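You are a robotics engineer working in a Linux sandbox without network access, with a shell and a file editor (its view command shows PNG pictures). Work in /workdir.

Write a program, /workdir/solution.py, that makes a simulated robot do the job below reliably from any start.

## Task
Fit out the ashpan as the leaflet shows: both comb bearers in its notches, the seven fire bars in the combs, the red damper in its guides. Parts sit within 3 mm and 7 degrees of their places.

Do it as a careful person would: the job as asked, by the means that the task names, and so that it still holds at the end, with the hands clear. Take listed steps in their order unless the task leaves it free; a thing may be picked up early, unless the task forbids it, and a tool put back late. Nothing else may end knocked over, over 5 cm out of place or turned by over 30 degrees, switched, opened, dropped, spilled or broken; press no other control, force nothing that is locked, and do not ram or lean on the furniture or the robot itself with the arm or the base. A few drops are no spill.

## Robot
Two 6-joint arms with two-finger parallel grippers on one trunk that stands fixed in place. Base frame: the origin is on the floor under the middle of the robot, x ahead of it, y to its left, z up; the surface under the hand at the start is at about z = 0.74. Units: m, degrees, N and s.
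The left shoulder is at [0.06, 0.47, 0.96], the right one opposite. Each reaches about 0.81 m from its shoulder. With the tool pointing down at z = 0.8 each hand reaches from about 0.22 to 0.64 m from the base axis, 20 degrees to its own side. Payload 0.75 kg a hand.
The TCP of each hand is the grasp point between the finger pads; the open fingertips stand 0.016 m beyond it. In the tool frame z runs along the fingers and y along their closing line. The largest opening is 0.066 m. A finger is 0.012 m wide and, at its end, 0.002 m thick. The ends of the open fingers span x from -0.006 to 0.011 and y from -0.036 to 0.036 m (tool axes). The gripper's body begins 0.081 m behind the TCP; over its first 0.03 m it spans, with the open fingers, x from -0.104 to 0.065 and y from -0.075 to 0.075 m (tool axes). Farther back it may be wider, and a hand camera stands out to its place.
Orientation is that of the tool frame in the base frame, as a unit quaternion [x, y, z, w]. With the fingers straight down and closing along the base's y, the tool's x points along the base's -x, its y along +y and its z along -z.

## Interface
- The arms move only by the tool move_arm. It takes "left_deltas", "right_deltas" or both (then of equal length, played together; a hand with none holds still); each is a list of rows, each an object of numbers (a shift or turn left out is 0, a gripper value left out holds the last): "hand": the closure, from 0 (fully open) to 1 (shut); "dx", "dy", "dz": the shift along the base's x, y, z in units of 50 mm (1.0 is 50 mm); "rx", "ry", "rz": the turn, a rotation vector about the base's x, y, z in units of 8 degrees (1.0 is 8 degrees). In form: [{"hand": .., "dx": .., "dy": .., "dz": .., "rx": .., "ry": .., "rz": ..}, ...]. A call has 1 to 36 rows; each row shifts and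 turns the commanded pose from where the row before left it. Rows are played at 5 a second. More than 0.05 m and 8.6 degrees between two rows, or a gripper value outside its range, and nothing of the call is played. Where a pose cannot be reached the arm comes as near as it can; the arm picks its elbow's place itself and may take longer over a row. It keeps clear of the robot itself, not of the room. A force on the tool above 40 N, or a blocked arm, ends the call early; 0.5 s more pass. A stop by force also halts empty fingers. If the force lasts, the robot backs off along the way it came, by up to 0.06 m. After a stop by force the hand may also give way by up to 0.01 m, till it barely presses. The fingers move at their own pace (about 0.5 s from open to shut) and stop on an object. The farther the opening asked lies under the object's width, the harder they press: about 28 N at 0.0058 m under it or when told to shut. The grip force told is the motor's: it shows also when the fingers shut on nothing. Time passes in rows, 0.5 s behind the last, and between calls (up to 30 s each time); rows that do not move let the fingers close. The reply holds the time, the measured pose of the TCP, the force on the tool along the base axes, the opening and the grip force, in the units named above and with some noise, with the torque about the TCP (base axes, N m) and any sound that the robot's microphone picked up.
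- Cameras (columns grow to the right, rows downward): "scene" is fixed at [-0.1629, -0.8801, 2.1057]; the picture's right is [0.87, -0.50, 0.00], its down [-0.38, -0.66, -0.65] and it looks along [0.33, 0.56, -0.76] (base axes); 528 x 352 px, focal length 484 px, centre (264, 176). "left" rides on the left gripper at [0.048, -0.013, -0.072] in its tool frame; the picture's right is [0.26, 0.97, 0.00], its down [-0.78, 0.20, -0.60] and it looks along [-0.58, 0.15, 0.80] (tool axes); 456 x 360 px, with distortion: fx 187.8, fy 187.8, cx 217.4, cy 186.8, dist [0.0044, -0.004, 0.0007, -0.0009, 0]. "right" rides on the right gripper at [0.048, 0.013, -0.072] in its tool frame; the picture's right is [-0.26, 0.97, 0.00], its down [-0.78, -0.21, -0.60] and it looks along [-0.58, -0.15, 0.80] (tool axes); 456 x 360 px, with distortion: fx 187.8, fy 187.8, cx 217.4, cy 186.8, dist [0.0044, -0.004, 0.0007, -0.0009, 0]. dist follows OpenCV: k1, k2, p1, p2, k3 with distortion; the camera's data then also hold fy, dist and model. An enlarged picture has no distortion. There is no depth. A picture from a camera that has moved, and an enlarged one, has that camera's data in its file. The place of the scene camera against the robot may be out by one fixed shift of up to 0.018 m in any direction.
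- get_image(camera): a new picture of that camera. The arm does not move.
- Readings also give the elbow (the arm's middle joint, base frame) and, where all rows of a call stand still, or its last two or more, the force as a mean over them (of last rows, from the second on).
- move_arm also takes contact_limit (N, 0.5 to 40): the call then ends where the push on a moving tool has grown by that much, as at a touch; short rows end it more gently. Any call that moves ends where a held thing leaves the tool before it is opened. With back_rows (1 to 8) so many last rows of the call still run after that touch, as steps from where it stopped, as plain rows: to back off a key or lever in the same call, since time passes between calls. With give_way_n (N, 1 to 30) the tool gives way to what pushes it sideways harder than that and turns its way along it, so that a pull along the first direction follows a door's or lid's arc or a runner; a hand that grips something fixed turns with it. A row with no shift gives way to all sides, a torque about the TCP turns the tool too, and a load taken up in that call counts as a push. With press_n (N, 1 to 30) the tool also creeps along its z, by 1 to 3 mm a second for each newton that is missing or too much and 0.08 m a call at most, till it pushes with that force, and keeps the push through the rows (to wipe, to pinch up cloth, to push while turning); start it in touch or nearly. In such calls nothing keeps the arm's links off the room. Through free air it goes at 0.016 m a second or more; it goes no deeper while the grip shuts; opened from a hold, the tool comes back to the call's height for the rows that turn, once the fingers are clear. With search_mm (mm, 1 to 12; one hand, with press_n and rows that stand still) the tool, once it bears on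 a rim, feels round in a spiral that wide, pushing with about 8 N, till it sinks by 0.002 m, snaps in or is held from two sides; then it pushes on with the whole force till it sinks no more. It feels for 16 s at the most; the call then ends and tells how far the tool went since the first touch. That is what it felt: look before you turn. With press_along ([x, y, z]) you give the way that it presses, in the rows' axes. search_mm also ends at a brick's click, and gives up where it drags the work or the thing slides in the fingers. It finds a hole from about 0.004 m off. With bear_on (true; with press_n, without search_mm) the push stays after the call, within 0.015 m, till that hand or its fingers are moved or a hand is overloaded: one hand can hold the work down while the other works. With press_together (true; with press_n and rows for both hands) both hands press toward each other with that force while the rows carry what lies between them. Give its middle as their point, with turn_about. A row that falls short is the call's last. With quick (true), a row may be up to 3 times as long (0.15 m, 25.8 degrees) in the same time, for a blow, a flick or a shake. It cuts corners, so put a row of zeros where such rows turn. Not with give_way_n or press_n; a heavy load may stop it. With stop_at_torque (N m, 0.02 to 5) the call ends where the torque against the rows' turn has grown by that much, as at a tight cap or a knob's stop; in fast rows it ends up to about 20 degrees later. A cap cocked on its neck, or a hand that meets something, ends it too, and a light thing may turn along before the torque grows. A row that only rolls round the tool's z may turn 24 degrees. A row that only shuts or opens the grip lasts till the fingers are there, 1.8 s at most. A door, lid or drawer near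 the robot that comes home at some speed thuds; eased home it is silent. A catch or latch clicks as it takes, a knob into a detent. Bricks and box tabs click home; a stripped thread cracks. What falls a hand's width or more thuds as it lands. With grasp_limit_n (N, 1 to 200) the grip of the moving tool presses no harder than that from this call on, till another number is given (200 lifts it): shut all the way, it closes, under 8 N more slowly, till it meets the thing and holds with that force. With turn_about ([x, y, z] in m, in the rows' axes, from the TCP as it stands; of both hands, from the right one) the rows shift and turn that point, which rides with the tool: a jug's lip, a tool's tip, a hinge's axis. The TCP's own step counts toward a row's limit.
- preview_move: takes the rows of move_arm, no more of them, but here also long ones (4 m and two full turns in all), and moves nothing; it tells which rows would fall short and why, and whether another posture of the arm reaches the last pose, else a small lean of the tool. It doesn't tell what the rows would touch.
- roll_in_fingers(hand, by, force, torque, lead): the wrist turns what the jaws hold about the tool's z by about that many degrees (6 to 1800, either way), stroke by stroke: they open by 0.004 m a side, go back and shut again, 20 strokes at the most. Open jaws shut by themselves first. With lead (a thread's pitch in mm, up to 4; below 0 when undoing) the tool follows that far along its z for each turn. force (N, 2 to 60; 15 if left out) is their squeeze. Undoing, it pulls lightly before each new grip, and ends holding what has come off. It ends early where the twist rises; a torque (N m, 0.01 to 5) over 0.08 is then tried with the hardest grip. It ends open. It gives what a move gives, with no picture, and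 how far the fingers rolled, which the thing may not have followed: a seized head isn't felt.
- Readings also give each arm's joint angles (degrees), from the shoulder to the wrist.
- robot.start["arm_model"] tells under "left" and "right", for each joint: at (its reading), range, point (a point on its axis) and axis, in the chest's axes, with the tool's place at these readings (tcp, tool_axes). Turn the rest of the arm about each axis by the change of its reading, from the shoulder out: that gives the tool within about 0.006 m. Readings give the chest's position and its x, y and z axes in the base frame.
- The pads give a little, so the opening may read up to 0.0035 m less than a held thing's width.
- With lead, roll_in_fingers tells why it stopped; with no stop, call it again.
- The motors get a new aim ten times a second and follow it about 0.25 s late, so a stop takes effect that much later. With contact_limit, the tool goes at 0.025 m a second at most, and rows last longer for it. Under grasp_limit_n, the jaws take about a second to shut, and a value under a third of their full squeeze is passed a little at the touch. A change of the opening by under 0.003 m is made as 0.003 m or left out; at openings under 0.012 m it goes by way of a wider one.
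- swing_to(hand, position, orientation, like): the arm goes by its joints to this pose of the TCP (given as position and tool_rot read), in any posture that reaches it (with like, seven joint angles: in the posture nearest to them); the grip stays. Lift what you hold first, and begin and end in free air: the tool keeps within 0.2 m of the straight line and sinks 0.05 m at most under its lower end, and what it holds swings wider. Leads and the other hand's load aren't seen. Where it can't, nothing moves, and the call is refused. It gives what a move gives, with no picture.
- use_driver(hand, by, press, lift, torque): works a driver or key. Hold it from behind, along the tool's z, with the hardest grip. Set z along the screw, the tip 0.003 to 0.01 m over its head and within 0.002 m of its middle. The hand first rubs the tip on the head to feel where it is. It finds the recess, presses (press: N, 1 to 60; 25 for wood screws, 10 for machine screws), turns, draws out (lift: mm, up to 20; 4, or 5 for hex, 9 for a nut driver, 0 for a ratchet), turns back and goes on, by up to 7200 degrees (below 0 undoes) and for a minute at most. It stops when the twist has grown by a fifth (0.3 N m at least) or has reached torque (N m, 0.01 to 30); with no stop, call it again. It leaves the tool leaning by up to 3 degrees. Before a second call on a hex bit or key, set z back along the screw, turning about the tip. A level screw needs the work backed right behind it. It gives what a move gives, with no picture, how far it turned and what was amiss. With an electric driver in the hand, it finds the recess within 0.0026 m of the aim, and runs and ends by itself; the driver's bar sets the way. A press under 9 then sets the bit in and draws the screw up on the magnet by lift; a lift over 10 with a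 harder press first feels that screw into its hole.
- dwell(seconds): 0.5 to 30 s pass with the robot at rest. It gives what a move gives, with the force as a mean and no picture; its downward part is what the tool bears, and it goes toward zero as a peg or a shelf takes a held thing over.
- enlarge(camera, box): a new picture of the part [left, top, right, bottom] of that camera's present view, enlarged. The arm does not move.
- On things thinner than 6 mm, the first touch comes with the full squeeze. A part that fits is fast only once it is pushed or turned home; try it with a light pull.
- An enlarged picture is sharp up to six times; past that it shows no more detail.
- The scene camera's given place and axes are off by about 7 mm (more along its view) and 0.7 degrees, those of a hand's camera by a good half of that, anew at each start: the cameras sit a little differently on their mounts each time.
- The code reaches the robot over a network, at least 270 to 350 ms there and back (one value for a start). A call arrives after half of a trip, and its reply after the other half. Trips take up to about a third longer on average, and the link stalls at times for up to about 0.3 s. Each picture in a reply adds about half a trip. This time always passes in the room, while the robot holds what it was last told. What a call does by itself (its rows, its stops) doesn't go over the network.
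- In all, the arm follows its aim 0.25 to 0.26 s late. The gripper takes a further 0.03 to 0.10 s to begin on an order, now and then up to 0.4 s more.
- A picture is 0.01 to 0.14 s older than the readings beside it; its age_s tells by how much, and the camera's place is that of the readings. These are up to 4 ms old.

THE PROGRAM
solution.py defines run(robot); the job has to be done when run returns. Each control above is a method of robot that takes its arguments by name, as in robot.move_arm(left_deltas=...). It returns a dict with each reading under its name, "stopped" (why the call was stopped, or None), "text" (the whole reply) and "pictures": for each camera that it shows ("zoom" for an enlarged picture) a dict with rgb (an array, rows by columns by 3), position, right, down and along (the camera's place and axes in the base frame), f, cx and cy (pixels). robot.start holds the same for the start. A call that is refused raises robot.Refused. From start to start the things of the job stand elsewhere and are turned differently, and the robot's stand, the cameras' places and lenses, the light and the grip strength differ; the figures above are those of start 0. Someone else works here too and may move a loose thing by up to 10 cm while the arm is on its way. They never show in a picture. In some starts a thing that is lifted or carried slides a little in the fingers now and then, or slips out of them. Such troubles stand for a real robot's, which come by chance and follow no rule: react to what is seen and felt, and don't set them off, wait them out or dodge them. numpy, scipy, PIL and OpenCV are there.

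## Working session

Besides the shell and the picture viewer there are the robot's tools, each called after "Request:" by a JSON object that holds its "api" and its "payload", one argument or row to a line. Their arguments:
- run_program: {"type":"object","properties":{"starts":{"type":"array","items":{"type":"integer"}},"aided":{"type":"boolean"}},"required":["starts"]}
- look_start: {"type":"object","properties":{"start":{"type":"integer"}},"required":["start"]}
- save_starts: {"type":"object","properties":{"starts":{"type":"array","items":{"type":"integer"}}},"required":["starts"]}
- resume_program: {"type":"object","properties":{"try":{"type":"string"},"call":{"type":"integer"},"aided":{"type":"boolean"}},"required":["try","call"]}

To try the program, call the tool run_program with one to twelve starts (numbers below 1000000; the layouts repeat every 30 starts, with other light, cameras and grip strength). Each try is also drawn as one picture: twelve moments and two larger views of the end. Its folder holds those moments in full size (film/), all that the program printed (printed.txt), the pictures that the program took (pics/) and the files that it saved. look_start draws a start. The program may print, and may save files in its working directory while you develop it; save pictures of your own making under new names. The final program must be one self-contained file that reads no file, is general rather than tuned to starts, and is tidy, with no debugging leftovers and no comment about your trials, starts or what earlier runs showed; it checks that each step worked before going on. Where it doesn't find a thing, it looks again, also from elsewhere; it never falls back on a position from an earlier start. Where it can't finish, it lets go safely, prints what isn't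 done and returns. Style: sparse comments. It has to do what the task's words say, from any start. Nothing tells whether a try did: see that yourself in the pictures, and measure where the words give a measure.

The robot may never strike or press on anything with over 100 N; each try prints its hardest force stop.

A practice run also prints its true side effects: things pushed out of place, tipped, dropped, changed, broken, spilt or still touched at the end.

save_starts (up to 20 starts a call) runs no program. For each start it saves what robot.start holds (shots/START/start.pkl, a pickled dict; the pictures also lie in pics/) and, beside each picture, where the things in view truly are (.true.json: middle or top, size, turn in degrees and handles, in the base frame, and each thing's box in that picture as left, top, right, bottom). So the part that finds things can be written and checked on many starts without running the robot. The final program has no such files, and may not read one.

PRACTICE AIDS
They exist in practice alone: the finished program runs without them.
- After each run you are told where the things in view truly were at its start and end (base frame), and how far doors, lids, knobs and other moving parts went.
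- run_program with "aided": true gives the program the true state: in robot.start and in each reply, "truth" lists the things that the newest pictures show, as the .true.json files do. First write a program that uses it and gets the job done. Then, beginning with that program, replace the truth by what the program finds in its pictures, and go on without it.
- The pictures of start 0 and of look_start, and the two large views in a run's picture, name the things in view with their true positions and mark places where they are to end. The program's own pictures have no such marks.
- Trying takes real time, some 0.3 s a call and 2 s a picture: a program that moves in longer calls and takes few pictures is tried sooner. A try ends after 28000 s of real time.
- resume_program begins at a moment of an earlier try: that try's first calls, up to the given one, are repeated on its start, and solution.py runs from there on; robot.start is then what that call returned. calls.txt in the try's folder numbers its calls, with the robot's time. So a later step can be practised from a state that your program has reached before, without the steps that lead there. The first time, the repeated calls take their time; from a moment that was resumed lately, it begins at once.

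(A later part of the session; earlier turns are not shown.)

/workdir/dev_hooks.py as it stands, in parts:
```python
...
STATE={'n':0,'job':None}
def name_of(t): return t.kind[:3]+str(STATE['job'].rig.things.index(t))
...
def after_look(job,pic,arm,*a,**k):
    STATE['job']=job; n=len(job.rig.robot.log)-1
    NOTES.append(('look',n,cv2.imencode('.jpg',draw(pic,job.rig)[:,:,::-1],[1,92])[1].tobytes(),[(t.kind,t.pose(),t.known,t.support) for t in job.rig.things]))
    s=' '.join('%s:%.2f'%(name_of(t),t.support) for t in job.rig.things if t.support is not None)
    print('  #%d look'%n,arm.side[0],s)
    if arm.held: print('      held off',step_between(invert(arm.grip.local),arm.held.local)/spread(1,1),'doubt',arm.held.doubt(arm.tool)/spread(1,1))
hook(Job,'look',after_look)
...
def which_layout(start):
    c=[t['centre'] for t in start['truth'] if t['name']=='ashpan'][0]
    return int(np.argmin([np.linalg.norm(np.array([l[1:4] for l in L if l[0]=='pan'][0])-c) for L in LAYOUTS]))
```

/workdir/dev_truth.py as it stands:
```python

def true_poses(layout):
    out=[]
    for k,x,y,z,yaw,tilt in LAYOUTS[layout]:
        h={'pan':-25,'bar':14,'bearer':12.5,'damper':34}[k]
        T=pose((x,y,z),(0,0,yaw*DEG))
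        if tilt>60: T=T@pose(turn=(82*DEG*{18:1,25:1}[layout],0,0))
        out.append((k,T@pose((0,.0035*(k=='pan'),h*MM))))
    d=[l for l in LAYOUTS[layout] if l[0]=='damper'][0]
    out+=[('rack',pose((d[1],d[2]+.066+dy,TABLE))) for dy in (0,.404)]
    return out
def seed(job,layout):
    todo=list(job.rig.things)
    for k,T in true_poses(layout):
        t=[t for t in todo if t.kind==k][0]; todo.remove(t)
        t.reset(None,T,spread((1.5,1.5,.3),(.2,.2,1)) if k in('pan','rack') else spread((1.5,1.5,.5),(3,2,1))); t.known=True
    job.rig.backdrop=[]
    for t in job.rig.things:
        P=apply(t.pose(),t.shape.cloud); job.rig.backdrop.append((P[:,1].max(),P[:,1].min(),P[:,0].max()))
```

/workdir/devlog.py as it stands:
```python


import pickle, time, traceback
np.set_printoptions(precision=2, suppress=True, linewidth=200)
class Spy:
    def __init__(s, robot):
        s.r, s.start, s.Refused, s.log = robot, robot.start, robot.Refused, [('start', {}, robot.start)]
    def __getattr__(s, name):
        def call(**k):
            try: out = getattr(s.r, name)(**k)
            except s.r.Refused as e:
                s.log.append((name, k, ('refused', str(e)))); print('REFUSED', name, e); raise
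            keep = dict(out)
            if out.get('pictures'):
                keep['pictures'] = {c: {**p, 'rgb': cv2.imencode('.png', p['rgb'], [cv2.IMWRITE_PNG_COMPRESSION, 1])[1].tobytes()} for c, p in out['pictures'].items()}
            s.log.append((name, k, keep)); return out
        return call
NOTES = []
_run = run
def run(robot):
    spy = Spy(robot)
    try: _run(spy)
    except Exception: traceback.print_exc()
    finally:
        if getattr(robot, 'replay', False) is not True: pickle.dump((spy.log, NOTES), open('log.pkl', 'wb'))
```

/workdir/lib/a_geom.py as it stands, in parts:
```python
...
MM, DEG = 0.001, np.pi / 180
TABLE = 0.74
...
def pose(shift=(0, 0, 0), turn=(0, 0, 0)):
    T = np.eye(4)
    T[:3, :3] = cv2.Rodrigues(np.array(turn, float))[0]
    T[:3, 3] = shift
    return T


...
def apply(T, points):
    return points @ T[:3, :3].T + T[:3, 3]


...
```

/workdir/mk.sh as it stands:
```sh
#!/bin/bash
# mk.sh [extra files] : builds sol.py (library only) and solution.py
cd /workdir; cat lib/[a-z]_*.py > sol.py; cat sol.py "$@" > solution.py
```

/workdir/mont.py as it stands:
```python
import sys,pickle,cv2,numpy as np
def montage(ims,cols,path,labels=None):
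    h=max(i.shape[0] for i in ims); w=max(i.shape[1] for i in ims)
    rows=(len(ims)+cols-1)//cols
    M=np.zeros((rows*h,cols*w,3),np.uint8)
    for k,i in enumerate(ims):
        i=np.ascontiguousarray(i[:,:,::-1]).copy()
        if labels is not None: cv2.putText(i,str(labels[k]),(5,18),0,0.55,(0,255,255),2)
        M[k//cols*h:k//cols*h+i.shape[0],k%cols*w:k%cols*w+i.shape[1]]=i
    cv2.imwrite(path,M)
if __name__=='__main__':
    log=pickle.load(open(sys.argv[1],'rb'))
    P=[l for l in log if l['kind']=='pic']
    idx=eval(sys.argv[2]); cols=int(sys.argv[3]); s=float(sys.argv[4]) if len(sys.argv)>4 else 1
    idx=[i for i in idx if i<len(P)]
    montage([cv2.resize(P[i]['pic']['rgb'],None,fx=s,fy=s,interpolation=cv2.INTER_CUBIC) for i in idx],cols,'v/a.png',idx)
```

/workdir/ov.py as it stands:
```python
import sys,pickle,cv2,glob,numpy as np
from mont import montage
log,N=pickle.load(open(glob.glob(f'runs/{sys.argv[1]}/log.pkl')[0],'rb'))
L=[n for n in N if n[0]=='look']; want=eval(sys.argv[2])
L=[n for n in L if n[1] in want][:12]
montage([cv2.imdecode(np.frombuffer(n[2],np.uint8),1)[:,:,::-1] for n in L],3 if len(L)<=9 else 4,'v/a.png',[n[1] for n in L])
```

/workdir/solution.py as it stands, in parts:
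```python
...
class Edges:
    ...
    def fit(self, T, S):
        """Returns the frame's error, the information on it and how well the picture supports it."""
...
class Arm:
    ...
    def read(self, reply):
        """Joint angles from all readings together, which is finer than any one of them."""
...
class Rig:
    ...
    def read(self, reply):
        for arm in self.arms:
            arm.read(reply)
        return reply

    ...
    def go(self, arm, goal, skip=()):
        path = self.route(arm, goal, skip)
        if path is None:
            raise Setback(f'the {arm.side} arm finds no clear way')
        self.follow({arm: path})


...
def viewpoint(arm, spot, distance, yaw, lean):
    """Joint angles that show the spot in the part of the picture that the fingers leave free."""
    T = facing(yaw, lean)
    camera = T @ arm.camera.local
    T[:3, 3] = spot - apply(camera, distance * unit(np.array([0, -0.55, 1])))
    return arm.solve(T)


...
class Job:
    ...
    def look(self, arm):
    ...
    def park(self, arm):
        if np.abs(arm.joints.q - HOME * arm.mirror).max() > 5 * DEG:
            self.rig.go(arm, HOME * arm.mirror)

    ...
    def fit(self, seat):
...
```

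View /workdir/v/a.png

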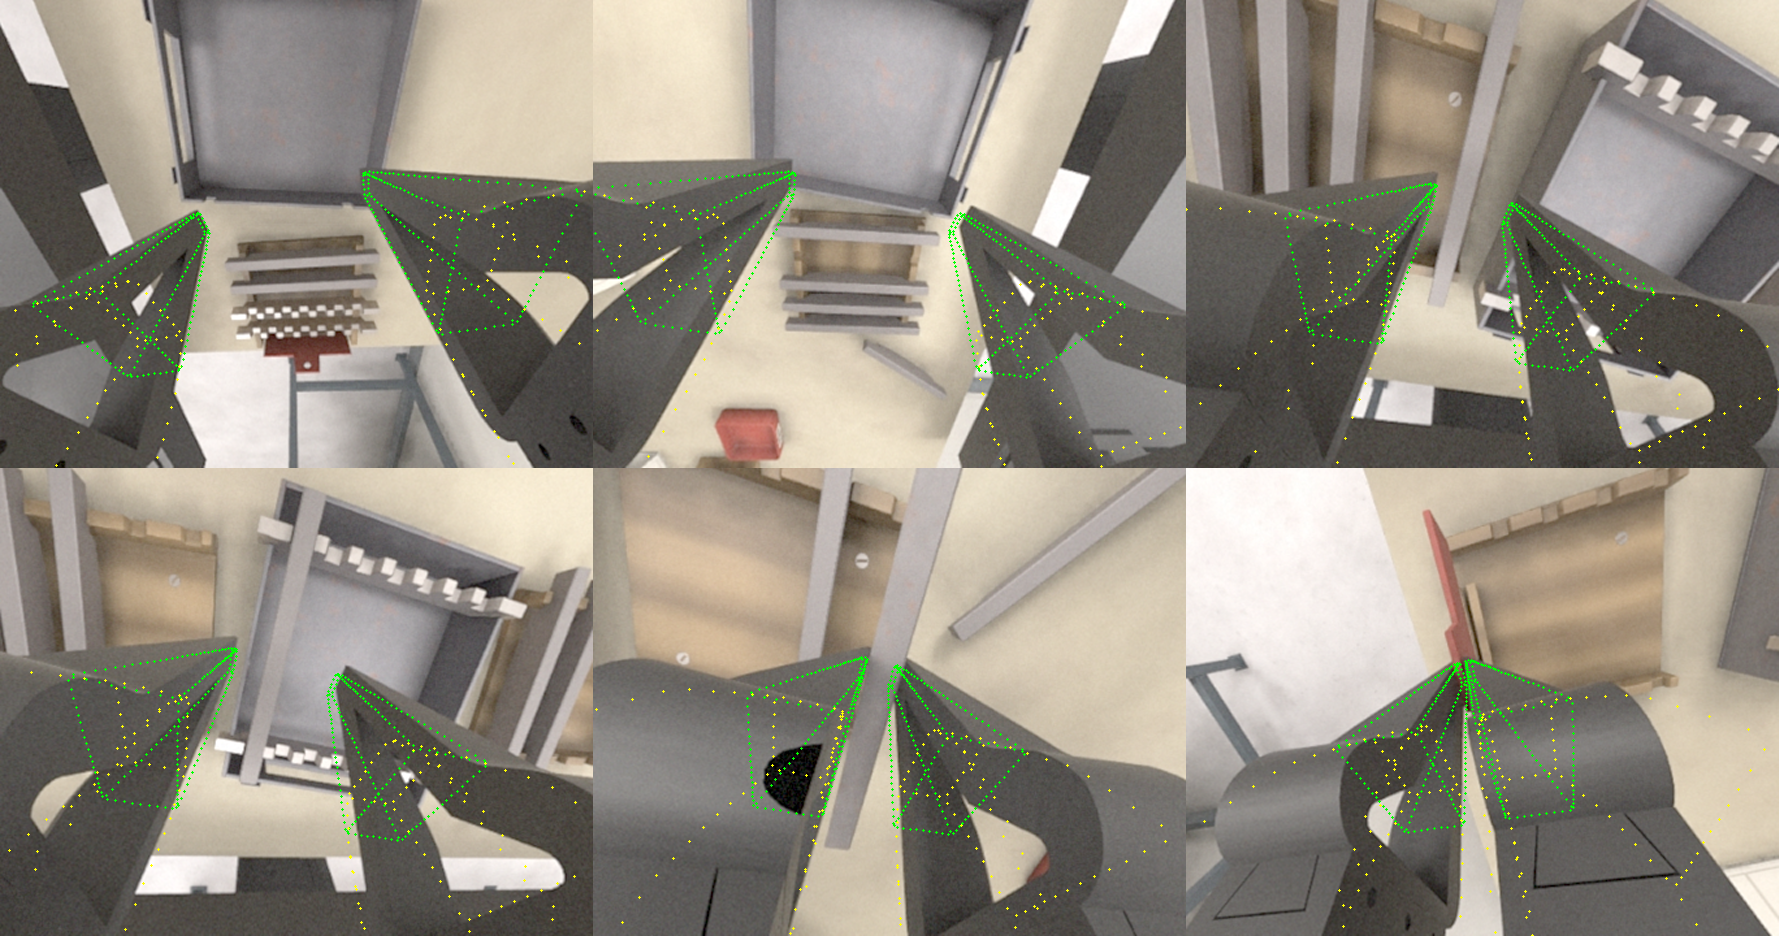

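```bash
cd /workdir && sed -i 's/layers = (-24, -15, 12, 6, 22), .*/layers = (-24, -15, 15, 6, 23), (-33, -20, 22, 6, 33), (-45, -24, 24, 7, 39), (-81, -24, 22, 7, 39)/' lib/a_geom.py && python - <<'E'
s=open('dev_hooks.py').read()
s='''
import builtins
VERB=open('verbose.txt','w')
def say(*a):
    builtins.print(*a); builtins.print('!!',*a,file=VERB)
def print(*a,**k): builtins.print(*a,file=VERB,flush=True)
KINDS={'ashpan':'pan','comb bearer':'bearer','fire bar':'bar','damper slide':'damper'}
def centre_of(t): return apply(t.pose(),np.array([0,-.0035*(t.kind=='pan'),{'pan':.025,'bar':-.014,'bearer':-.0125,'damper':-.034}[t.kind]]))
'''+s
s=s.replace('''    if arm.held: print(''','''    for tr in job.rig.robot.log[-1][2].get('truth',[]):
        k=KINDS.get(tr['name'])
        if k:
            c=[(np.linalg.norm(centre_of(t)-tr['centre']),name_of(t)) for t in job.rig.things if t.kind==k and t.known]
            key=(k,tuple(np.round(tr['centre'],2)))
            if c and min(c)[0]>.012 and key not in STATE: STATE[key]=1; print('      TRUTH DIFF',min(c),tr)
    if arm.held: print(''')
open('dev_hooks.py','w').write(s)
E
cat > x_second.py <<'E'

SURVEY = [(0.44, 0.07, 0.29, -5, -16), (0.45, 0.10, 0.26, 95, 15), (0.44, 0.17, 0.26, -100, -5), (0.54, 0.28, 0.28, -10, -12),
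          (0.40, 0.30, 0.25, 110, 20), (0.30, 0.33, 0.28, -20, 10)]
def run(robot):
    job=Job(robot); STATE['job']=job; rig=job.rig
    seed(job,which_layout(robot.start))
    L,R=rig.arms
    job.park(L)
    for arm in (R,L):
        for i,(x,y,d,yaw,lean) in enumerate(SURVEY):
            rig.go(arm,viewpoint(arm,np.array([x,y*arm.sign,TABLE+.02]),d,yaw*DEG*arm.sign,lean*DEG)); job.look(arm)
        job.park(arm)
    for seat in job.seats:
        try: job.fit(seat)
        except Setback as e:
            say(seat.name,e)
            if any(a.held for a in rig.arms) or seat.kind=='bearer': break
    for arm in (L,R): job.park(arm)
E
./mk.sh layouts.py dev_truth.py dev_hooks.py x_second.py devlog.py; python -c "import ast;ast.parse(open('solution.py').read())"
```

```text
(no output)
```

Request:
{"api": "run_program", "payload": {
  "starts": [2,3,4,5,6,7,9,10],
  "aided": true
}}

```text
start 2: the program ran to its end; ended at 136 s after 61 calls; force stops 0; side effects: fg bearer is still touched; picture: runs/016_start2/film.png
truly, at the start (base frame, m): ashpan middle [0.486, 0.003, 0.765], turned -84.0 degrees; comb bearer middle [0.495, -0.207, 0.775], turned 0.0 degrees; comb bearer middle [0.495, -0.24, 0.775], turned 0.0 degrees; fire bar middle [0.431, 0.372, 0.754], turned -44.0 degrees; fire bar middle [0.495, 0.23, 0.764], turned 0.0 degrees; fire bar middle [0.495, 0.197, 0.764], turned 0.0 degrees; fire bar middle [0.495, 0.164, 0.764], turned 0.0 degrees; fire bar middle [0.495, 0.131, 0.764], turned 0.0 degrees; fire bar middle [0.495, -0.141, 0.764], turned 0.0 degrees; fire bar middle [0.495, -0.174, 0.764], turned 0.0 degrees; damper slide middle [0.495, -0.273, 0.782], turned 0.0 degrees
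truly, at the end (base frame, m): ashpan middle [0.486, 0.003, 0.765], turned -84.0 degrees; comb bearer middle [0.424, -0.002, 0.782], turned 96.0 degrees; comb bearer middle [0.39, -0.412, 0.992], turned -167.0 degrees; fire bar middle [0.431, 0.372, 0.754], turned -44.0 degrees; fire bar middle [0.495, 0.23, 0.764], turned 0.0 degrees; fire bar middle [0.495, 0.197, 0.764], turned 0.0 degrees; fire bar middle [0.495, 0.164, 0.764], turned 0.0 degrees; fire bar middle [0.495, 0.131, 0.764], turned 0.0 degrees; fire bar middle [0.495, -0.141, 0.764], turned 0.0 degrees; fire bar middle [0.495, -0.174, 0.764], turned 0.0 degrees; damper slide middle [0.495, -0.273, 0.782], turned 0.0 degrees; scrap tray middle [0.675, 0.57, 0.754], turned -90.0 degrees
comb bearer 2 the right arm finds no clear way

start 3: the program ran to its end; ended at 416 s after 217 calls; force stops 0; side effects: none; picture: runs/016_start3/film.png
truly, at the start (base frame, m): ashpan middle [0.474, 0.045, 0.765], turned -172.0 degrees; comb bearer middle [0.445, -0.157, 0.775], turned 0.0 degrees; comb bearer middle [0.445, -0.19, 0.775], turned 0.0 degrees; fire bar middle [0.501, 0.434, 0.754], turned -43.0 degrees; fire bar middle [0.445, 0.28, 0.764], turned 0.0 degrees; fire bar middle [0.445, 0.247, 0.764], turned 0.0 degrees; fire bar middle [0.445, 0.214, 0.764], turned 0.0 degrees; fire bar middle [0.445, 0.181, 0.764], turned 0.0 degrees; fire bar middle [0.445, -0.091, 0.764], turned 0.0 degrees; fire bar middle [0.445, -0.124, 0.764], turned 0.0 degrees; damper slide middle [0.445, -0.223, 0.782], turned 0.0 degrees
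truly, at the end (base frame, m): ashpan middle [0.474, 0.045, 0.765], turned -172.0 degrees; comb bearer middle [0.466, 0.106, 0.782], turned -172.0 degrees; comb bearer middle [0.484, -0.023, 0.782], turned 8.0 degrees; fire bar middle [0.538, 0.051, 0.788], turned 98.0 degrees; fire bar middle [0.517, 0.047, 0.788], turned 98.0 degrees; fire bar middle [0.475, 0.042, 0.788], turned 98.0 degrees; fire bar middle [0.497, 0.043, 0.788], turned 98.0 degrees; fire bar middle [0.455, 0.039, 0.788], turned -82.0 degrees; fire bar middle [0.434, 0.037, 0.788], turned 98.0 degrees; fire bar middle [0.412, 0.034, 0.788], turned 98.0 degrees; damper slide middle [0.445, -0.223, 0.782], turned 0.0 degrees; scrap tray middle [0.625, 0.62, 0.754], turned -90.0 degrees
damper no grip takes a damper to its seat

start 4: the program ran to its end; ended at 462 s after 241 calls; force stops 0; side effects: none; picture: runs/016_start4/film.png
truly, at the start (base frame, m): ashpan middle [0.451, -0.061, 0.765], turned 5.0 degrees; comb bearer middle [0.445, -0.257, 0.775], turned 0.0 degrees; comb bearer middle [0.445, -0.29, 0.775], turned 0.0 degrees; fire bar middle [0.445, 0.213, 0.764], turned 0.0 degrees; fire bar middle [0.445, 0.18, 0.764], turned 0.0 degrees; fire bar middle [0.445, 0.147, 0.764], turned 0.0 degrees; fire bar middle [0.369, 0.304, 0.754], turned 33.0 degrees; fire bar middle [0.445, 0.081, 0.764], turned 0.0 degrees; fire bar middle [0.445, -0.191, 0.764], turned 0.0 degrees; fire bar middle [0.445, -0.224, 0.764], turned 0.0 degrees; damper slide middle [0.445, -0.323, 0.782], turned 0.0 degrees
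truly, at the end (base frame, m): ashpan middle [0.451, -0.061, 0.765], turned 5.0 degrees; comb bearer middle [0.457, -0.123, 0.782], turned -174.0 degrees; comb bearer middle [0.445, 0.008, 0.782], turned -175.0 degrees; fire bar middle [0.388, -0.065, 0.788], turned 95.0 degrees; fire bar middle [0.409, -0.062, 0.788], turned -85.0 degrees; fire bar middle [0.43, -0.061, 0.788], turned -85.0 degrees; fire bar middle [0.471, -0.056, 0.788], turned 95.0 degrees; fire bar middle [0.451, -0.058, 0.788], turned -85.0 degrees; fire bar middle [0.492, -0.054, 0.788], turned 95.0 degrees; fire bar middle [0.514, -0.052, 0.788], turned -84.0 degrees; damper slide middle [0.46, -0.151, 0.778], turned -174.0 degrees; scrap tray middle [0.625, 0.52, 0.754], turned -90.0 degrees

start 5: the program ran to its end; ended at 187 s after 102 calls; force stops 0; side effects: none; picture: runs/016_start5/film.png
truly, at the start (base frame, m): ashpan middle [0.345, 0.003, 0.765], turned -7.0 degrees; comb bearer middle [0.345, -0.207, 0.775], turned 0.0 degrees; comb bearer middle [0.345, -0.24, 0.775], turned 0.0 degrees; fire bar middle [0.351, 0.318, 0.754], turned 42.0 degrees; fire bar middle [0.345, 0.23, 0.764], turned 0.0 degrees; fire bar middle [0.345, 0.197, 0.764], turned 0.0 degrees; fire bar middle [0.345, 0.164, 0.764], turned 0.0 degrees; fire bar middle [0.345, 0.131, 0.764], turned 0.0 degrees; fire bar middle [0.345, -0.141, 0.764], turned 0.0 degrees; fire bar middle [0.345, -0.174, 0.764], turned 0.0 degrees; damper slide middle [0.345, -0.273, 0.782], turned 0.0 degrees; firegrate leaflet middle [0.699, 0.006, 0.873], turned -103.0 degrees
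truly, at the end (base frame, m): ashpan middle [0.345, 0.004, 0.765], turned -7.0 degrees; comb bearer middle [0.336, -0.057, 0.782], turned 173.0 degrees; comb bearer middle [0.354, 0.072, 0.782], turned 173.0 degrees; fire bar middle [0.373, 0.318, 0.744], turned 28.0 degrees; fire bar middle [0.345, 0.23, 0.764], turned 0.0 degrees; fire bar middle [0.283, 0.015, 0.788], turned 82.0 degrees; fire bar middle [0.345, 0.164, 0.764], turned 0.0 degrees; fire bar middle [0.345, 0.131, 0.764], turned 0.0 degrees; fire bar middle [0.345, -0.141, 0.764], turned 0.0 degrees; fire bar middle [0.345, -0.174, 0.764], turned 0.0 degrees; damper slide middle [0.345, -0.273, 0.782], turned 0.0 degrees; scrap tray middle [0.525, 0.57, 0.754], turned -90.0 degrees
fire bar 2 a move was stopped: stopped in row 5 (left hand): the held thing left the tool; the commanded pose is now the measured one

start 6: the program ran to its end; ended at 89 s after 39 calls; force stops 0; side effects: none; picture: runs/016_start6/film.png
truly, at the start (base frame, m): ashpan middle [0.433, 0.047, 0.765], turned -101.0 degrees; comb bearer middle [0.395, -0.157, 0.775], turned 0.0 degrees; comb bearer middle [0.395, -0.19, 0.775], turned 0.0 degrees; fire bar middle [0.448, 0.435, 0.754], turned 123.0 degrees; fire bar middle [0.395, 0.28, 0.764], turned 0.0 degrees; fire bar middle [0.395, 0.247, 0.764], turned 0.0 degrees; fire bar middle [0.395, 0.214, 0.764], turned 0.0 degrees; fire bar middle [0.395, 0.181, 0.764], turned 0.0 degrees; fire bar middle [0.395, -0.091, 0.764], turned 0.0 degrees; fire bar middle [0.395, -0.124, 0.764], turned 0.0 degrees; damper slide middle [0.395, -0.223, 0.782], turned 0.0 degrees; firegrate leaflet middle [0.798, 0.028, 0.873], turned -86.0 degrees
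truly, at the end (base frame, m): ashpan middle [0.433, 0.047, 0.765], turned -101.0 degrees; comb bearer middle [0.396, -0.17, 0.772], turned 0.0 degrees; comb bearer middle [0.395, -0.196, 0.772], turned 0.0 degrees; fire bar middle [0.448, 0.435, 0.754], turned 123.0 degrees; fire bar middle [0.395, 0.28, 0.764], turned 0.0 degrees; fire bar middle [0.395, 0.247, 0.764], turned 0.0 degrees; fire bar middle [0.395, 0.214, 0.764], turned 0.0 degrees; fire bar middle [0.395, 0.181, 0.764], turned 0.0 degrees; fire bar middle [0.395, -0.091, 0.764], turned 0.0 degrees; fire bar middle [0.395, -0.124, 0.764], turned 0.0 degrees; damper slide middle [0.395, -0.223, 0.782], turned 0.0 degrees; scrap tray middle [0.575, 0.62, 0.754], turned -90.0 degrees
comb bearer 1 a move was stopped: stopped in row 5 (right hand): the held thing left the tool; the commanded pose is now the measured one

start 7: the program ran to its end; ended at 122 s after 57 calls; force stops 0; side effects: none; picture: runs/016_start7/film.png
truly, at the start (base frame, m): ashpan middle [0.38, -0.011, 0.765], turned -171.0 degrees; comb bearer middle [0.395, -0.207, 0.775], turned 0.0 degrees; comb bearer middle [0.395, -0.24, 0.775], turned 0.0 degrees; fire bar middle [0.391, 0.298, 0.754], turned 179.0 degrees; fire bar middle [0.368, 0.368, 0.754], turned 30.0 degrees; fire bar middle [0.395, 0.197, 0.764], turned 0.0 degrees; fire bar middle [0.395, 0.164, 0.764], turned 0.0 degrees; fire bar middle [0.395, 0.131, 0.764], turned 0.0 degrees; fire bar middle [0.395, -0.141, 0.764], turned 0.0 degrees; fire bar middle [0.395, -0.174, 0.764], turned 0.0 degrees; damper slide middle [0.395, -0.273, 0.782], turned 0.0 degrees
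truly, at the end (base frame, m): ashpan middle [0.38, -0.011, 0.765], turned -171.0 degrees; comb bearer middle [0.405, -0.191, 0.772], turned 0.0 degrees; fire bar middle [0.391, 0.298, 0.754], turned 179.0 degrees; fire bar middle [0.368, 0.368, 0.754], turned 30.0 degrees; fire bar middle [0.395, 0.197, 0.764], turned 0.0 degrees; fire bar middle [0.395, 0.164, 0.764], turned 0.0 degrees; fire bar middle [0.395, 0.131, 0.764], turned 0.0 degrees; fire bar middle [0.395, -0.141, 0.764], turned 0.0 degrees; fire bar middle [0.395, -0.174, 0.764], turned 0.0 degrees; damper slide middle [0.395, -0.273, 0.782], turned 0.0 degrees; scrap tray middle [0.575, 0.57, 0.754], turned -90.0 degrees
comb bearer 2 a move was stopped: stopped in row 5 (right hand): the held thing left the tool; the commanded pose is now the measured one

start 9: the program ran to its end; ended at 409 s after 230 calls; force stops 0; side effects: none; picture: runs/016_start9/film.png
truly, at the start (base frame, m): ashpan middle [0.43, 0.041, 0.765], turned -102.0 degrees; comb bearer middle [0.422, -0.255, 0.752], turned -8.0 degrees; comb bearer middle [0.395, -0.19, 0.775], turned 0.0 degrees; fire bar middle [0.439, 0.411, 0.754], turned -21.0 degrees; fire bar middle [0.395, 0.28, 0.764], turned 0.0 degrees; fire bar middle [0.395, 0.247, 0.764], turned 0.0 degrees; fire bar middle [0.395, 0.214, 0.764], turned 0.0 degrees; fire bar middle [0.395, 0.181, 0.764], turned 0.0 degrees; fire bar middle [0.395, -0.091, 0.764], turned 0.0 degrees; fire bar middle [0.395, -0.124, 0.764], turned 0.0 degrees; damper slide middle [0.395, -0.223, 0.782], turned 0.0 degrees; firegrate leaflet middle [0.817, 0.08, 0.873], turned -82.0 degrees
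truly, at the end (base frame, m): ashpan middle [0.43, 0.041, 0.765], turned -102.0 degrees; comb bearer middle [0.497, 0.028, 0.782], turned -102.0 degrees; comb bearer middle [0.37, 0.055, 0.782], turned -102.0 degrees; fire bar middle [0.429, 0.021, 0.788], turned 168.0 degrees; fire bar middle [0.433, 0.042, 0.788], turned 168.0 degrees; fire bar middle [0.437, 0.062, 0.788], turned 168.0 degrees; fire bar middle [0.446, 0.103, 0.788], turned 168.0 degrees; fire bar middle [0.443, 0.083, 0.788], turned 168.0 degrees; fire bar middle [0.427, -0.022, 0.792], turned -12.0 degrees; fire bar middle [0.425, 0.001, 0.788], turned -12.0 degrees; damper slide middle [0.342, 0.06, 0.778], turned -102.0 degrees; scrap tray middle [0.575, 0.62, 0.754], turned -90.0 degrees

start 10: the program ran to its end; ended at 404 s after 236 calls; force stops 0; side effects: none; picture: runs/016_start10/film.png
truly, at the start (base frame, m): ashpan middle [0.309, 0.053, 0.765], turned 5.0 degrees; comb bearer middle [0.345, -0.157, 0.775], turned 0.0 degrees; comb bearer middle [0.345, -0.19, 0.775], turned 0.0 degrees; fire bar middle [0.345, 0.313, 0.764], turned 0.0 degrees; fire bar middle [0.345, 0.28, 0.764], turned 0.0 degrees; fire bar middle [0.345, 0.247, 0.764], turned 0.0 degrees; fire bar middle [0.345, 0.214, 0.764], turned 0.0 degrees; fire bar middle [0.345, 0.181, 0.764], turned 0.0 degrees; fire bar middle [0.345, -0.091, 0.764], turned 0.0 degrees; fire bar middle [0.345, -0.124, 0.764], turned 0.0 degrees; damper slide middle [0.345, -0.223, 0.782], turned 0.0 degrees; firegrate leaflet middle [0.663, 0.144, 0.873], turned -73.0 degrees
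truly, at the end (base frame, m): ashpan middle [0.338, 0.06, 0.765], turned 5.0 degrees; comb bearer middle [0.344, -0.151, 0.772], turned 0.0 degrees; comb bearer middle [0.319, -0.06, 0.744], turned 3.0 degrees; fire bar middle [0.246, 0.052, 0.754], turned -85.0 degrees; fire bar middle [0.387, 0.068, 0.757], turned 95.0 degrees; fire bar middle [0.289, 0.058, 0.76], turned -85.0 degrees; fire bar middle [0.358, 0.065, 0.76], turned 96.0 degrees; fire bar middle [0.27, 0.06, 0.76], turned -83.0 degrees; fire bar middle [0.345, -0.091, 0.764], turned 0.0 degrees; fire bar middle [0.314, 0.032, 0.773], turned -84.0 degrees; damper slide middle [0.322, 0.051, 0.744], turned 174.0 degrees; scrap tray middle [0.525, 0.62, 0.754], turned -90.0 degrees; firegrate leaflet middle [0.663, 0.144, 0.873], turned -73.0 degrees
```

```bash
cd /workdir; for s in 5 6 7; do echo == $s; tail -n 9 runs/016_start$s/verbose.txt | cut -c1-260; done; echo == 10; grep -n -A28 "PLAN comb bearer 1" runs/016_start10/verbose.txt | cut -c1-250; grep -c "TRUTH DIFF" runs/016*/verbose.txt
```

```text
== 5
  #91 gap l 30.0 -> 30.2 0.0 t 168.3
  #93 look l rac2:0.38 bar5:0.83 bar6:0.79
  #94 gap l 24.0 -> 24.2 0.0 t 173.4
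  #95 reach l z 54.9 miss [-0.28  0.68 -1.05] F [ 0.2 -0.7  0.7] gap 24.2
  #96 reach l z 34.9 miss [-1.28  0.53 -1.08] F [-1.6 -0.3  0.5] gap 24.2
  #97 reach l z 34.9 miss [ 2.06 -0.25  0.82] F [ 0.8 -1.  -1.6] gap 24.2
  #98 reach l z 34.9 miss [0.65 0.14 0.94] F [ 0.5 -0.6  1.3] gap 24.2
  #99 gap l 0.0 -> 11.3 33.0 t 181.3
!! fire bar 2 a move was stopped: stopped in row 5 (left hand): the held thing left the tool; the commanded pose is now the measured one
== 6
  #28 look l rac2:0.57 bar5:0.88 bar6:0.89 bar7:0.58 bar8:0.56 bar9:0.60
PLAN comb bearer 1 bea3 right r0 o-0 l28 0.02 None
  #30 gap r 30.0 -> 30.0 0.1 t 72.4
  #32 look r pan0:0.92 rac1:0.58 bea3:0.62 bea4:0.73 bar10:0.80 bar11:0.91 dam12:0.80
  #33 gap r 20.0 -> 20.0 0.2 t 77.7
  #34 reach r z 64.6 miss [-0.16 -0.53  0.48] F [0.1 1.  1.1] gap 20.0
  #35 reach r z 44.6 miss [-0.14 -0.39  0.08] F [-2.6 -1.5  1.4] gap 20.0
  #36 gap r 0.0 -> 7.7 29.8 t 82.7
!! comb bearer 1 a move was stopped: stopped in row 5 (right hand): the held thing left the tool; the commanded pose is now the measured one
== 7
  SEATED comb bearer 1 [ 0.01  0.05  0.75  0.08  0.05 -0.1 ] doubt [0.23 0.2  0.27 0.75 0.25 0.14]
PLAN comb bearer 2 bea3 right r0 o-0 l15 0.02 None
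  #48 gap r 30.0 -> 29.7 0.1 t 102.8
  #50 look r pan0:0.98 rac1:0.69 bea3:0.63 bar10:0.85 bar11:0.93 dam12:0.80
  #51 gap r 20.0 -> 19.8 0.1 t 111.1
  #52 reach r z 66.2 miss [ 0.4  -0.28 -0.65] F [ 0.9 -0.2  1.7] gap 19.8
  #53 reach r z 46.2 miss [0.63 0.13 0.08] F [-0.8 -1.2  0.5] gap 19.8
  #54 gap r 0.0 -> 7.7 33.1 t 116.0
!! comb bearer 2 a move was stopped: stopped in row 5 (right hand): the held thing left the tool; the commanded pose is now the measured one
== 10
13:PLAN comb bearer 1 bea3 right r0 o-0 l-0 0.02 None
14-  #30 gap r 30.0 -> 30.1 0.1 t 71.0
15-  #32 look r pan0:0.15 rac1:0.23 bea3:0.61 bea4:0.23 bar10:0.99 bar11:0.31 dam12:0.22
16-  #33 gap r 20.0 -> 20.0 0.1 t 76.0
17-  #34 reach r z 67.9 miss [0.67 0.13 0.45] F [1.2 0.2 1.9] gap 20.0
18-  #35 reach r z 47.9 miss [-0.58 -0.43  0.49] F [-0.2  0.4  0.8] gap 20.0
19-  #36 gap r 0.0 -> 7.7 33.2 t 81.1
20-  #37 reach r z 108.2 miss [-1.28 -2.01 -2.51] F [ 0.   0.1 -4.8] gap 7.7
21-  #38 look r pan0:0.14 rac1:0.23 bea3:0.66 bea4:0.24 bar10:0.86 bar11:0.40 dam12:0.20
22-      TRUTH DIFF (np.float64(0.03536944548903703), 'bea4') {'name': 'comb bearer', 'centre': [0.345, -0.157, 0.775], 'size': [0.176, 0.008, 0.025], 'yaw': 0.0, 'tilt': 0, 'foot_top_z': [0.762, 0.787]}
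23-      TRUTH DIFF (np.float64(0.03878751875526558), 'bea3') {'name': 'comb bearer', 'centre': [0.345, -0.19, 0.832], 'size': [0.176, 0.008, 0.025], 'yaw': 0.0, 'tilt': 1, 'foot_top_z': [0.819, 0.844]}
24-      held off [-0.39 -0.06  1.47  0.22  0.32  0.01] doubt [0.17 0.17 0.27 0.3  0.31 0.17]
25-  #40 look r pan0:0.31 rac1:0.34 bea3:0.80 bea4:0.10 bar9:0.14 bar10:0.83 bar11:0.27 dam12:0.07
26-      TRUTH DIFF (np.float64(0.039961934332719315), 'bea3') {'name': 'comb bearer', 'centre': [0.321, -0.049, 0.83], 'size': [0.176, 0.008, 0.025], 'yaw': 4.0, 'tilt': 3, 'foot_top_z': [0.818, 0.843]}
27-      held off [-0.38 -0.05  1.47  0.35  0.18  0.02] doubt [0.17 0.14 0.31 0.25 0.35 0.15]
28-  #41 reach r z 69.2 miss [-0.16  0.49  1.34] F [ 0.3  1.1 -1.3] gap 7.7
29-  #42 look r pan0:0.22 rac1:0.47 bea3:0.80 bea4:0.13 bar10:0.80 bar11:0.54
30-      TRUTH DIFF (np.float64(0.04024715042537114), 'bea3') {'name': 'comb bearer', 'centre': [0.32, -0.049, 0.794], 'size': [0.176, 0.008, 0.025], 'yaw': 4.0, 'tilt': 3, 'foot_top_z': [0.781, 0.806]}
31-      held off [-0.35 -0.04  1.39  0.39  0.11  0.02] doubt [0.13 0.12 0.21 0.19 0.24 0.13]
32-  #43 reach r z 57.5 miss [ 0.01 -0.62  0.17] F [-0.1  0.2 -1.3] gap 7.7
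33-  #44 gap r 13.7 -> 13.9 0.1 t 92.1
34-  #45 reach r z 117.5 miss [ 1.17  0.26 -0.27] F [ 0.9  0.2 -1.3] gap 13.9
35-  #46 gap r 40.0 -> 39.8 0.1 t 95.4
36-  #47 look r pan0:0.20 rac1:0.26 bea3:0.36 bea4:0.09 bar9:0.28 bar10:0.88 bar11:0.27
37-      TRUTH DIFF (np.float64(0.06448920718356309), 'bea3') {'name': 'comb bearer', 'centre': [0.319, -0.06, 0.744], 'size': [0.176, 0.008, 0.025], 'yaw': 3.0, 'tilt': 90, 'foot_top_z': [0.74, 0.748]}
38-  SEATED comb bearer 1 [-0.   -0.53  1.59 -0.02 -0.08 -0.13] doubt [2.36 2.29 2.09 3.01 1.53 1.59]
39-PLAN comb bearer 2 bea4 right r0 o10 l-15 0.02 None
40-  #48 gap r 30.0 -> 29.9 0.0 t 97.4
41-  #50 look r pan0:0.43 rac1:0.38 bea3:0.25 bea4:0.49 bar10:0.98 bar11:0.13 dam12:0.21
runs/016_start10/verbose.txt:23
runs/016_start2/verbose.txt:0
runs/016_start3/verbose.txt:0
runs/016_start4/verbose.txt:0
runs/016_start5/verbose.txt:0
runs/016_start6/verbose.txt:0
runs/016_start7/verbose.txt:0
runs/016_start9/verbose.txt:0
```

```bash
cd /workdir && python - <<'E'
import cv2,glob
from mont import montage
ims=[];lab=[]
for s in (5,6,7,10,2,9):
    f=sorted(glob.glob(f'runs/016_start{s}/film/*'))
    print(s,[x.split('/')[-1] for x in f][-4:])
    im=cv2.imread(f'runs/016_start{s}/film.png')[600:,:640]; ims.append(im[:,:,::-1]); lab.append(s)
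montage(ims,3,'v/a.png',lab)
E
```

```text
5 ['08_128s.png', '09_155s.png', '10_175s.png', '11_187s.png']
6 ['08_68s.png', '09_76s.png', '10_89s.png', '11_89s.png']
7 ['08_80s.png', '09_98s.png', '10_109s.png', '11_122s.png']
10 ['08_228s.png', '09_285s.png', '10_335s.png', '11_404s.png']
2 ['08_102s.png', '09_119s.png', '10_126s.png', '11_136s.png']
9 ['08_247s.png', '09_295s.png', '10_365s.png', '11_409s.png']
```

View /workdir/v/a.png

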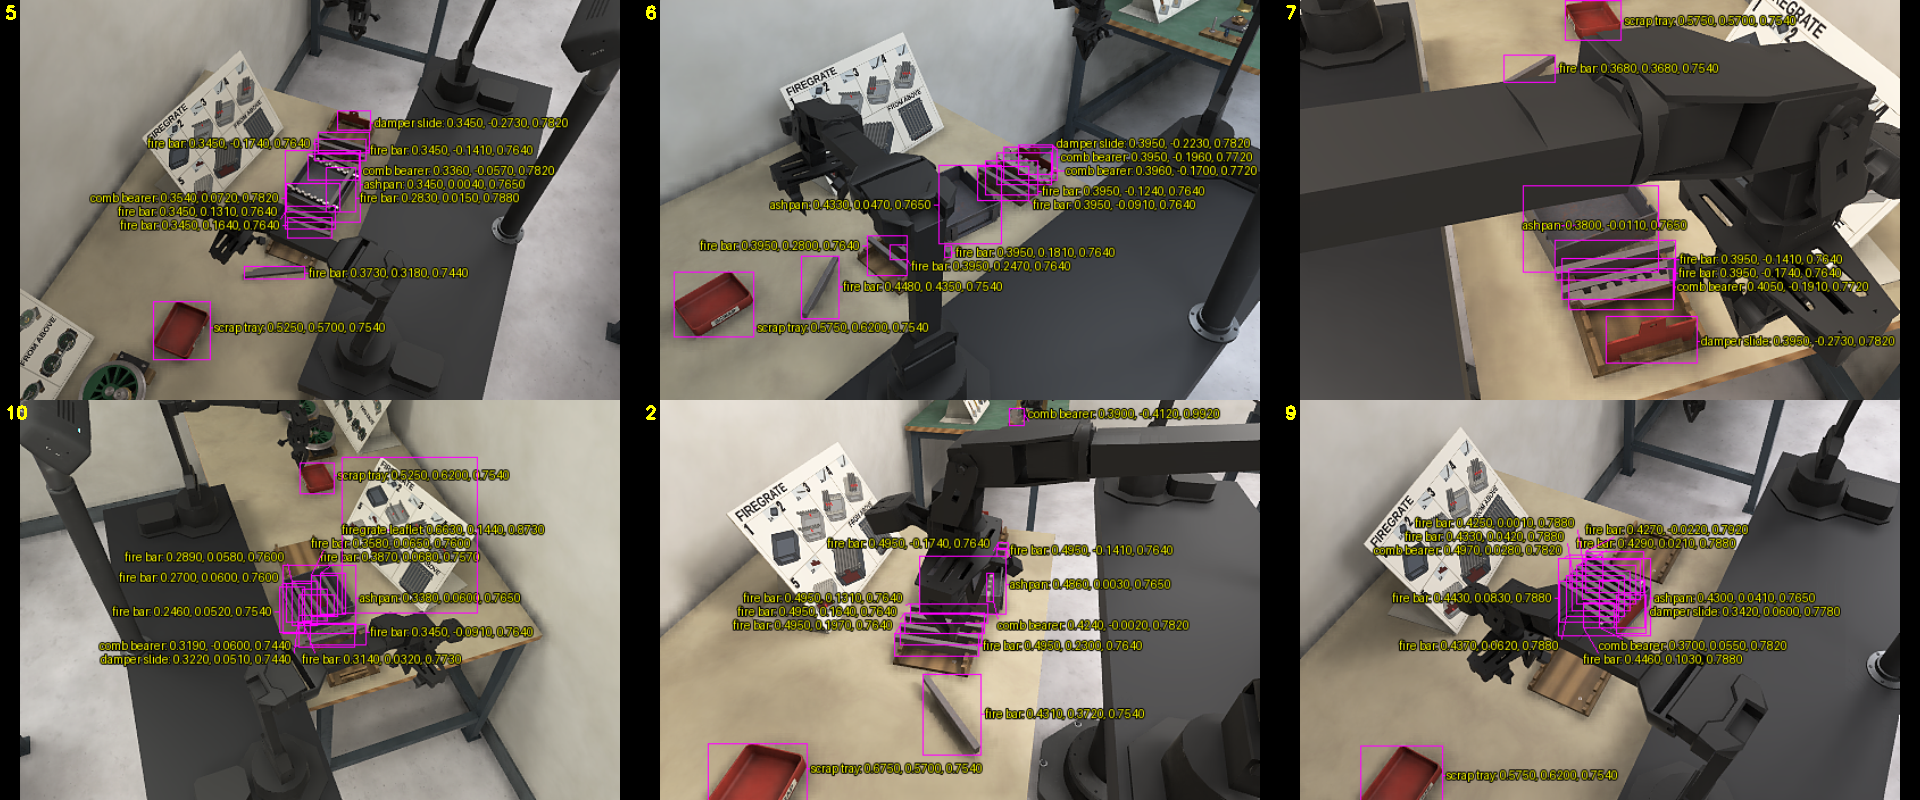

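```bash
cd /workdir && head -n 13 runs/016_start10/verbose.txt | cut -c1-200; grep -n "TRUTH DIFF.*pan" runs/016_start10/verbose.txt | cut -c1-200; python ov.py 016_start10 "[5,7,9,11,13,15,18,20,32]"; grep -n "look" runs/016_start10/calls.txt | head -3; sed -n 1,34p runs/016_start10/calls.txt | cut -c1-100 | tr '\n' ';'
```

```text
  #5 look r pan0:0.54 rac1:0.30 rac2:0.12 bea3:0.19 bea4:0.25 bar8:0.20 bar9:0.26 bar10:0.39 bar11:0.33 dam12:0.34
  #7 look r pan0:0.14 rac1:0.42 bea3:0.34 bea4:0.33 bar10:0.50 bar11:0.34 dam12:0.41
  #9 look r pan0:0.33 rac1:0.17 rac2:0.37 bea3:0.55 bea4:0.33 bar5:0.72 bar6:0.48 bar7:0.64 bar8:0.18 bar9:0.16 bar10:0.84 bar11:0.40 dam12:0.56
  #11 look r 
  #13 look r rac1:0.26 bea3:0.22 bea4:0.20 bar11:0.45 dam12:0.41
  #15 look r pan0:0.32 rac1:0.32 bea3:0.64 bea4:0.21 bar10:0.79 bar11:0.37 dam12:0.15
  #18 look l pan0:0.74 rac1:0.45 rac2:0.56 bea3:0.34 bar5:0.89 bar6:0.91 bar7:0.88 bar8:0.85 bar9:0.85 bar10:0.59 bar11:0.70
  #20 look l pan0:0.66 rac2:0.33 bar5:0.78 bar6:0.86 bar7:0.86 bar8:0.76 bar9:0.94
  #22 look l pan0:0.71 rac1:0.31 rac2:0.46 bea3:0.38 bea4:0.48 bar8:0.94 bar9:0.89 bar10:0.48 bar11:0.82 dam12:0.53
  #24 look l 
  #26 look l pan0:0.86 rac2:0.66 bar5:0.89 bar6:0.77 bar7:0.80 bar8:0.76 bar9:0.77
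  #28 look l pan0:0.78 rac2:0.64 bar5:0.87 bar6:0.91 bar7:0.72 bar8:0.82 bar9:0.90
PLAN comb bearer 1 bea3 right r0 o-0 l-0 0.02 None
42:      TRUTH DIFF (np.float64(0.032136398673937035), 'pan0') {'name': 'ashpan', 'centre': [0.339, 0.06, 0.765], 'size': [0.162, 0.189, 0.05], 'yaw': 5.0, 'tilt': 0, 'foot_top_z': [0.74, 0.79]}
1 0.9 s swing_to;2 4.0 s move_arm;3 5.1 s swing_to;4 7.4 s move_arm;5 7.7 s get_image;6 12.1 s move_arm;7 12.4 s get_image;8 19.2 s move_arm;9 19.6 s get_image;10 23.8 s move_arm;11 24.1 s get_image;12 28.9 s move_arm;13 29.2 s get_image;14 34.5 s move_arm;15 34.8 s get_image;16 36.9 s move_arm;17 40.4 s move_arm;18 40.7 s get_image;19 45.1 s move_arm;20 45.4 s get_image;21 52.2 s move_arm;22 52.5 s get_image;23 56.5 s move_arm;24 56.8 s get_image;25 61.6 s move_arm;26 62.0 s get_image;27 67.1 s move_arm;28 67.4 s get_image;29 69.7 s move_arm;30 71.0 s move_arm;31 74.1 s move_arm;32 74.4 s get_image;33 76.0 s move_arm;34 78.2 s move_arm;
```

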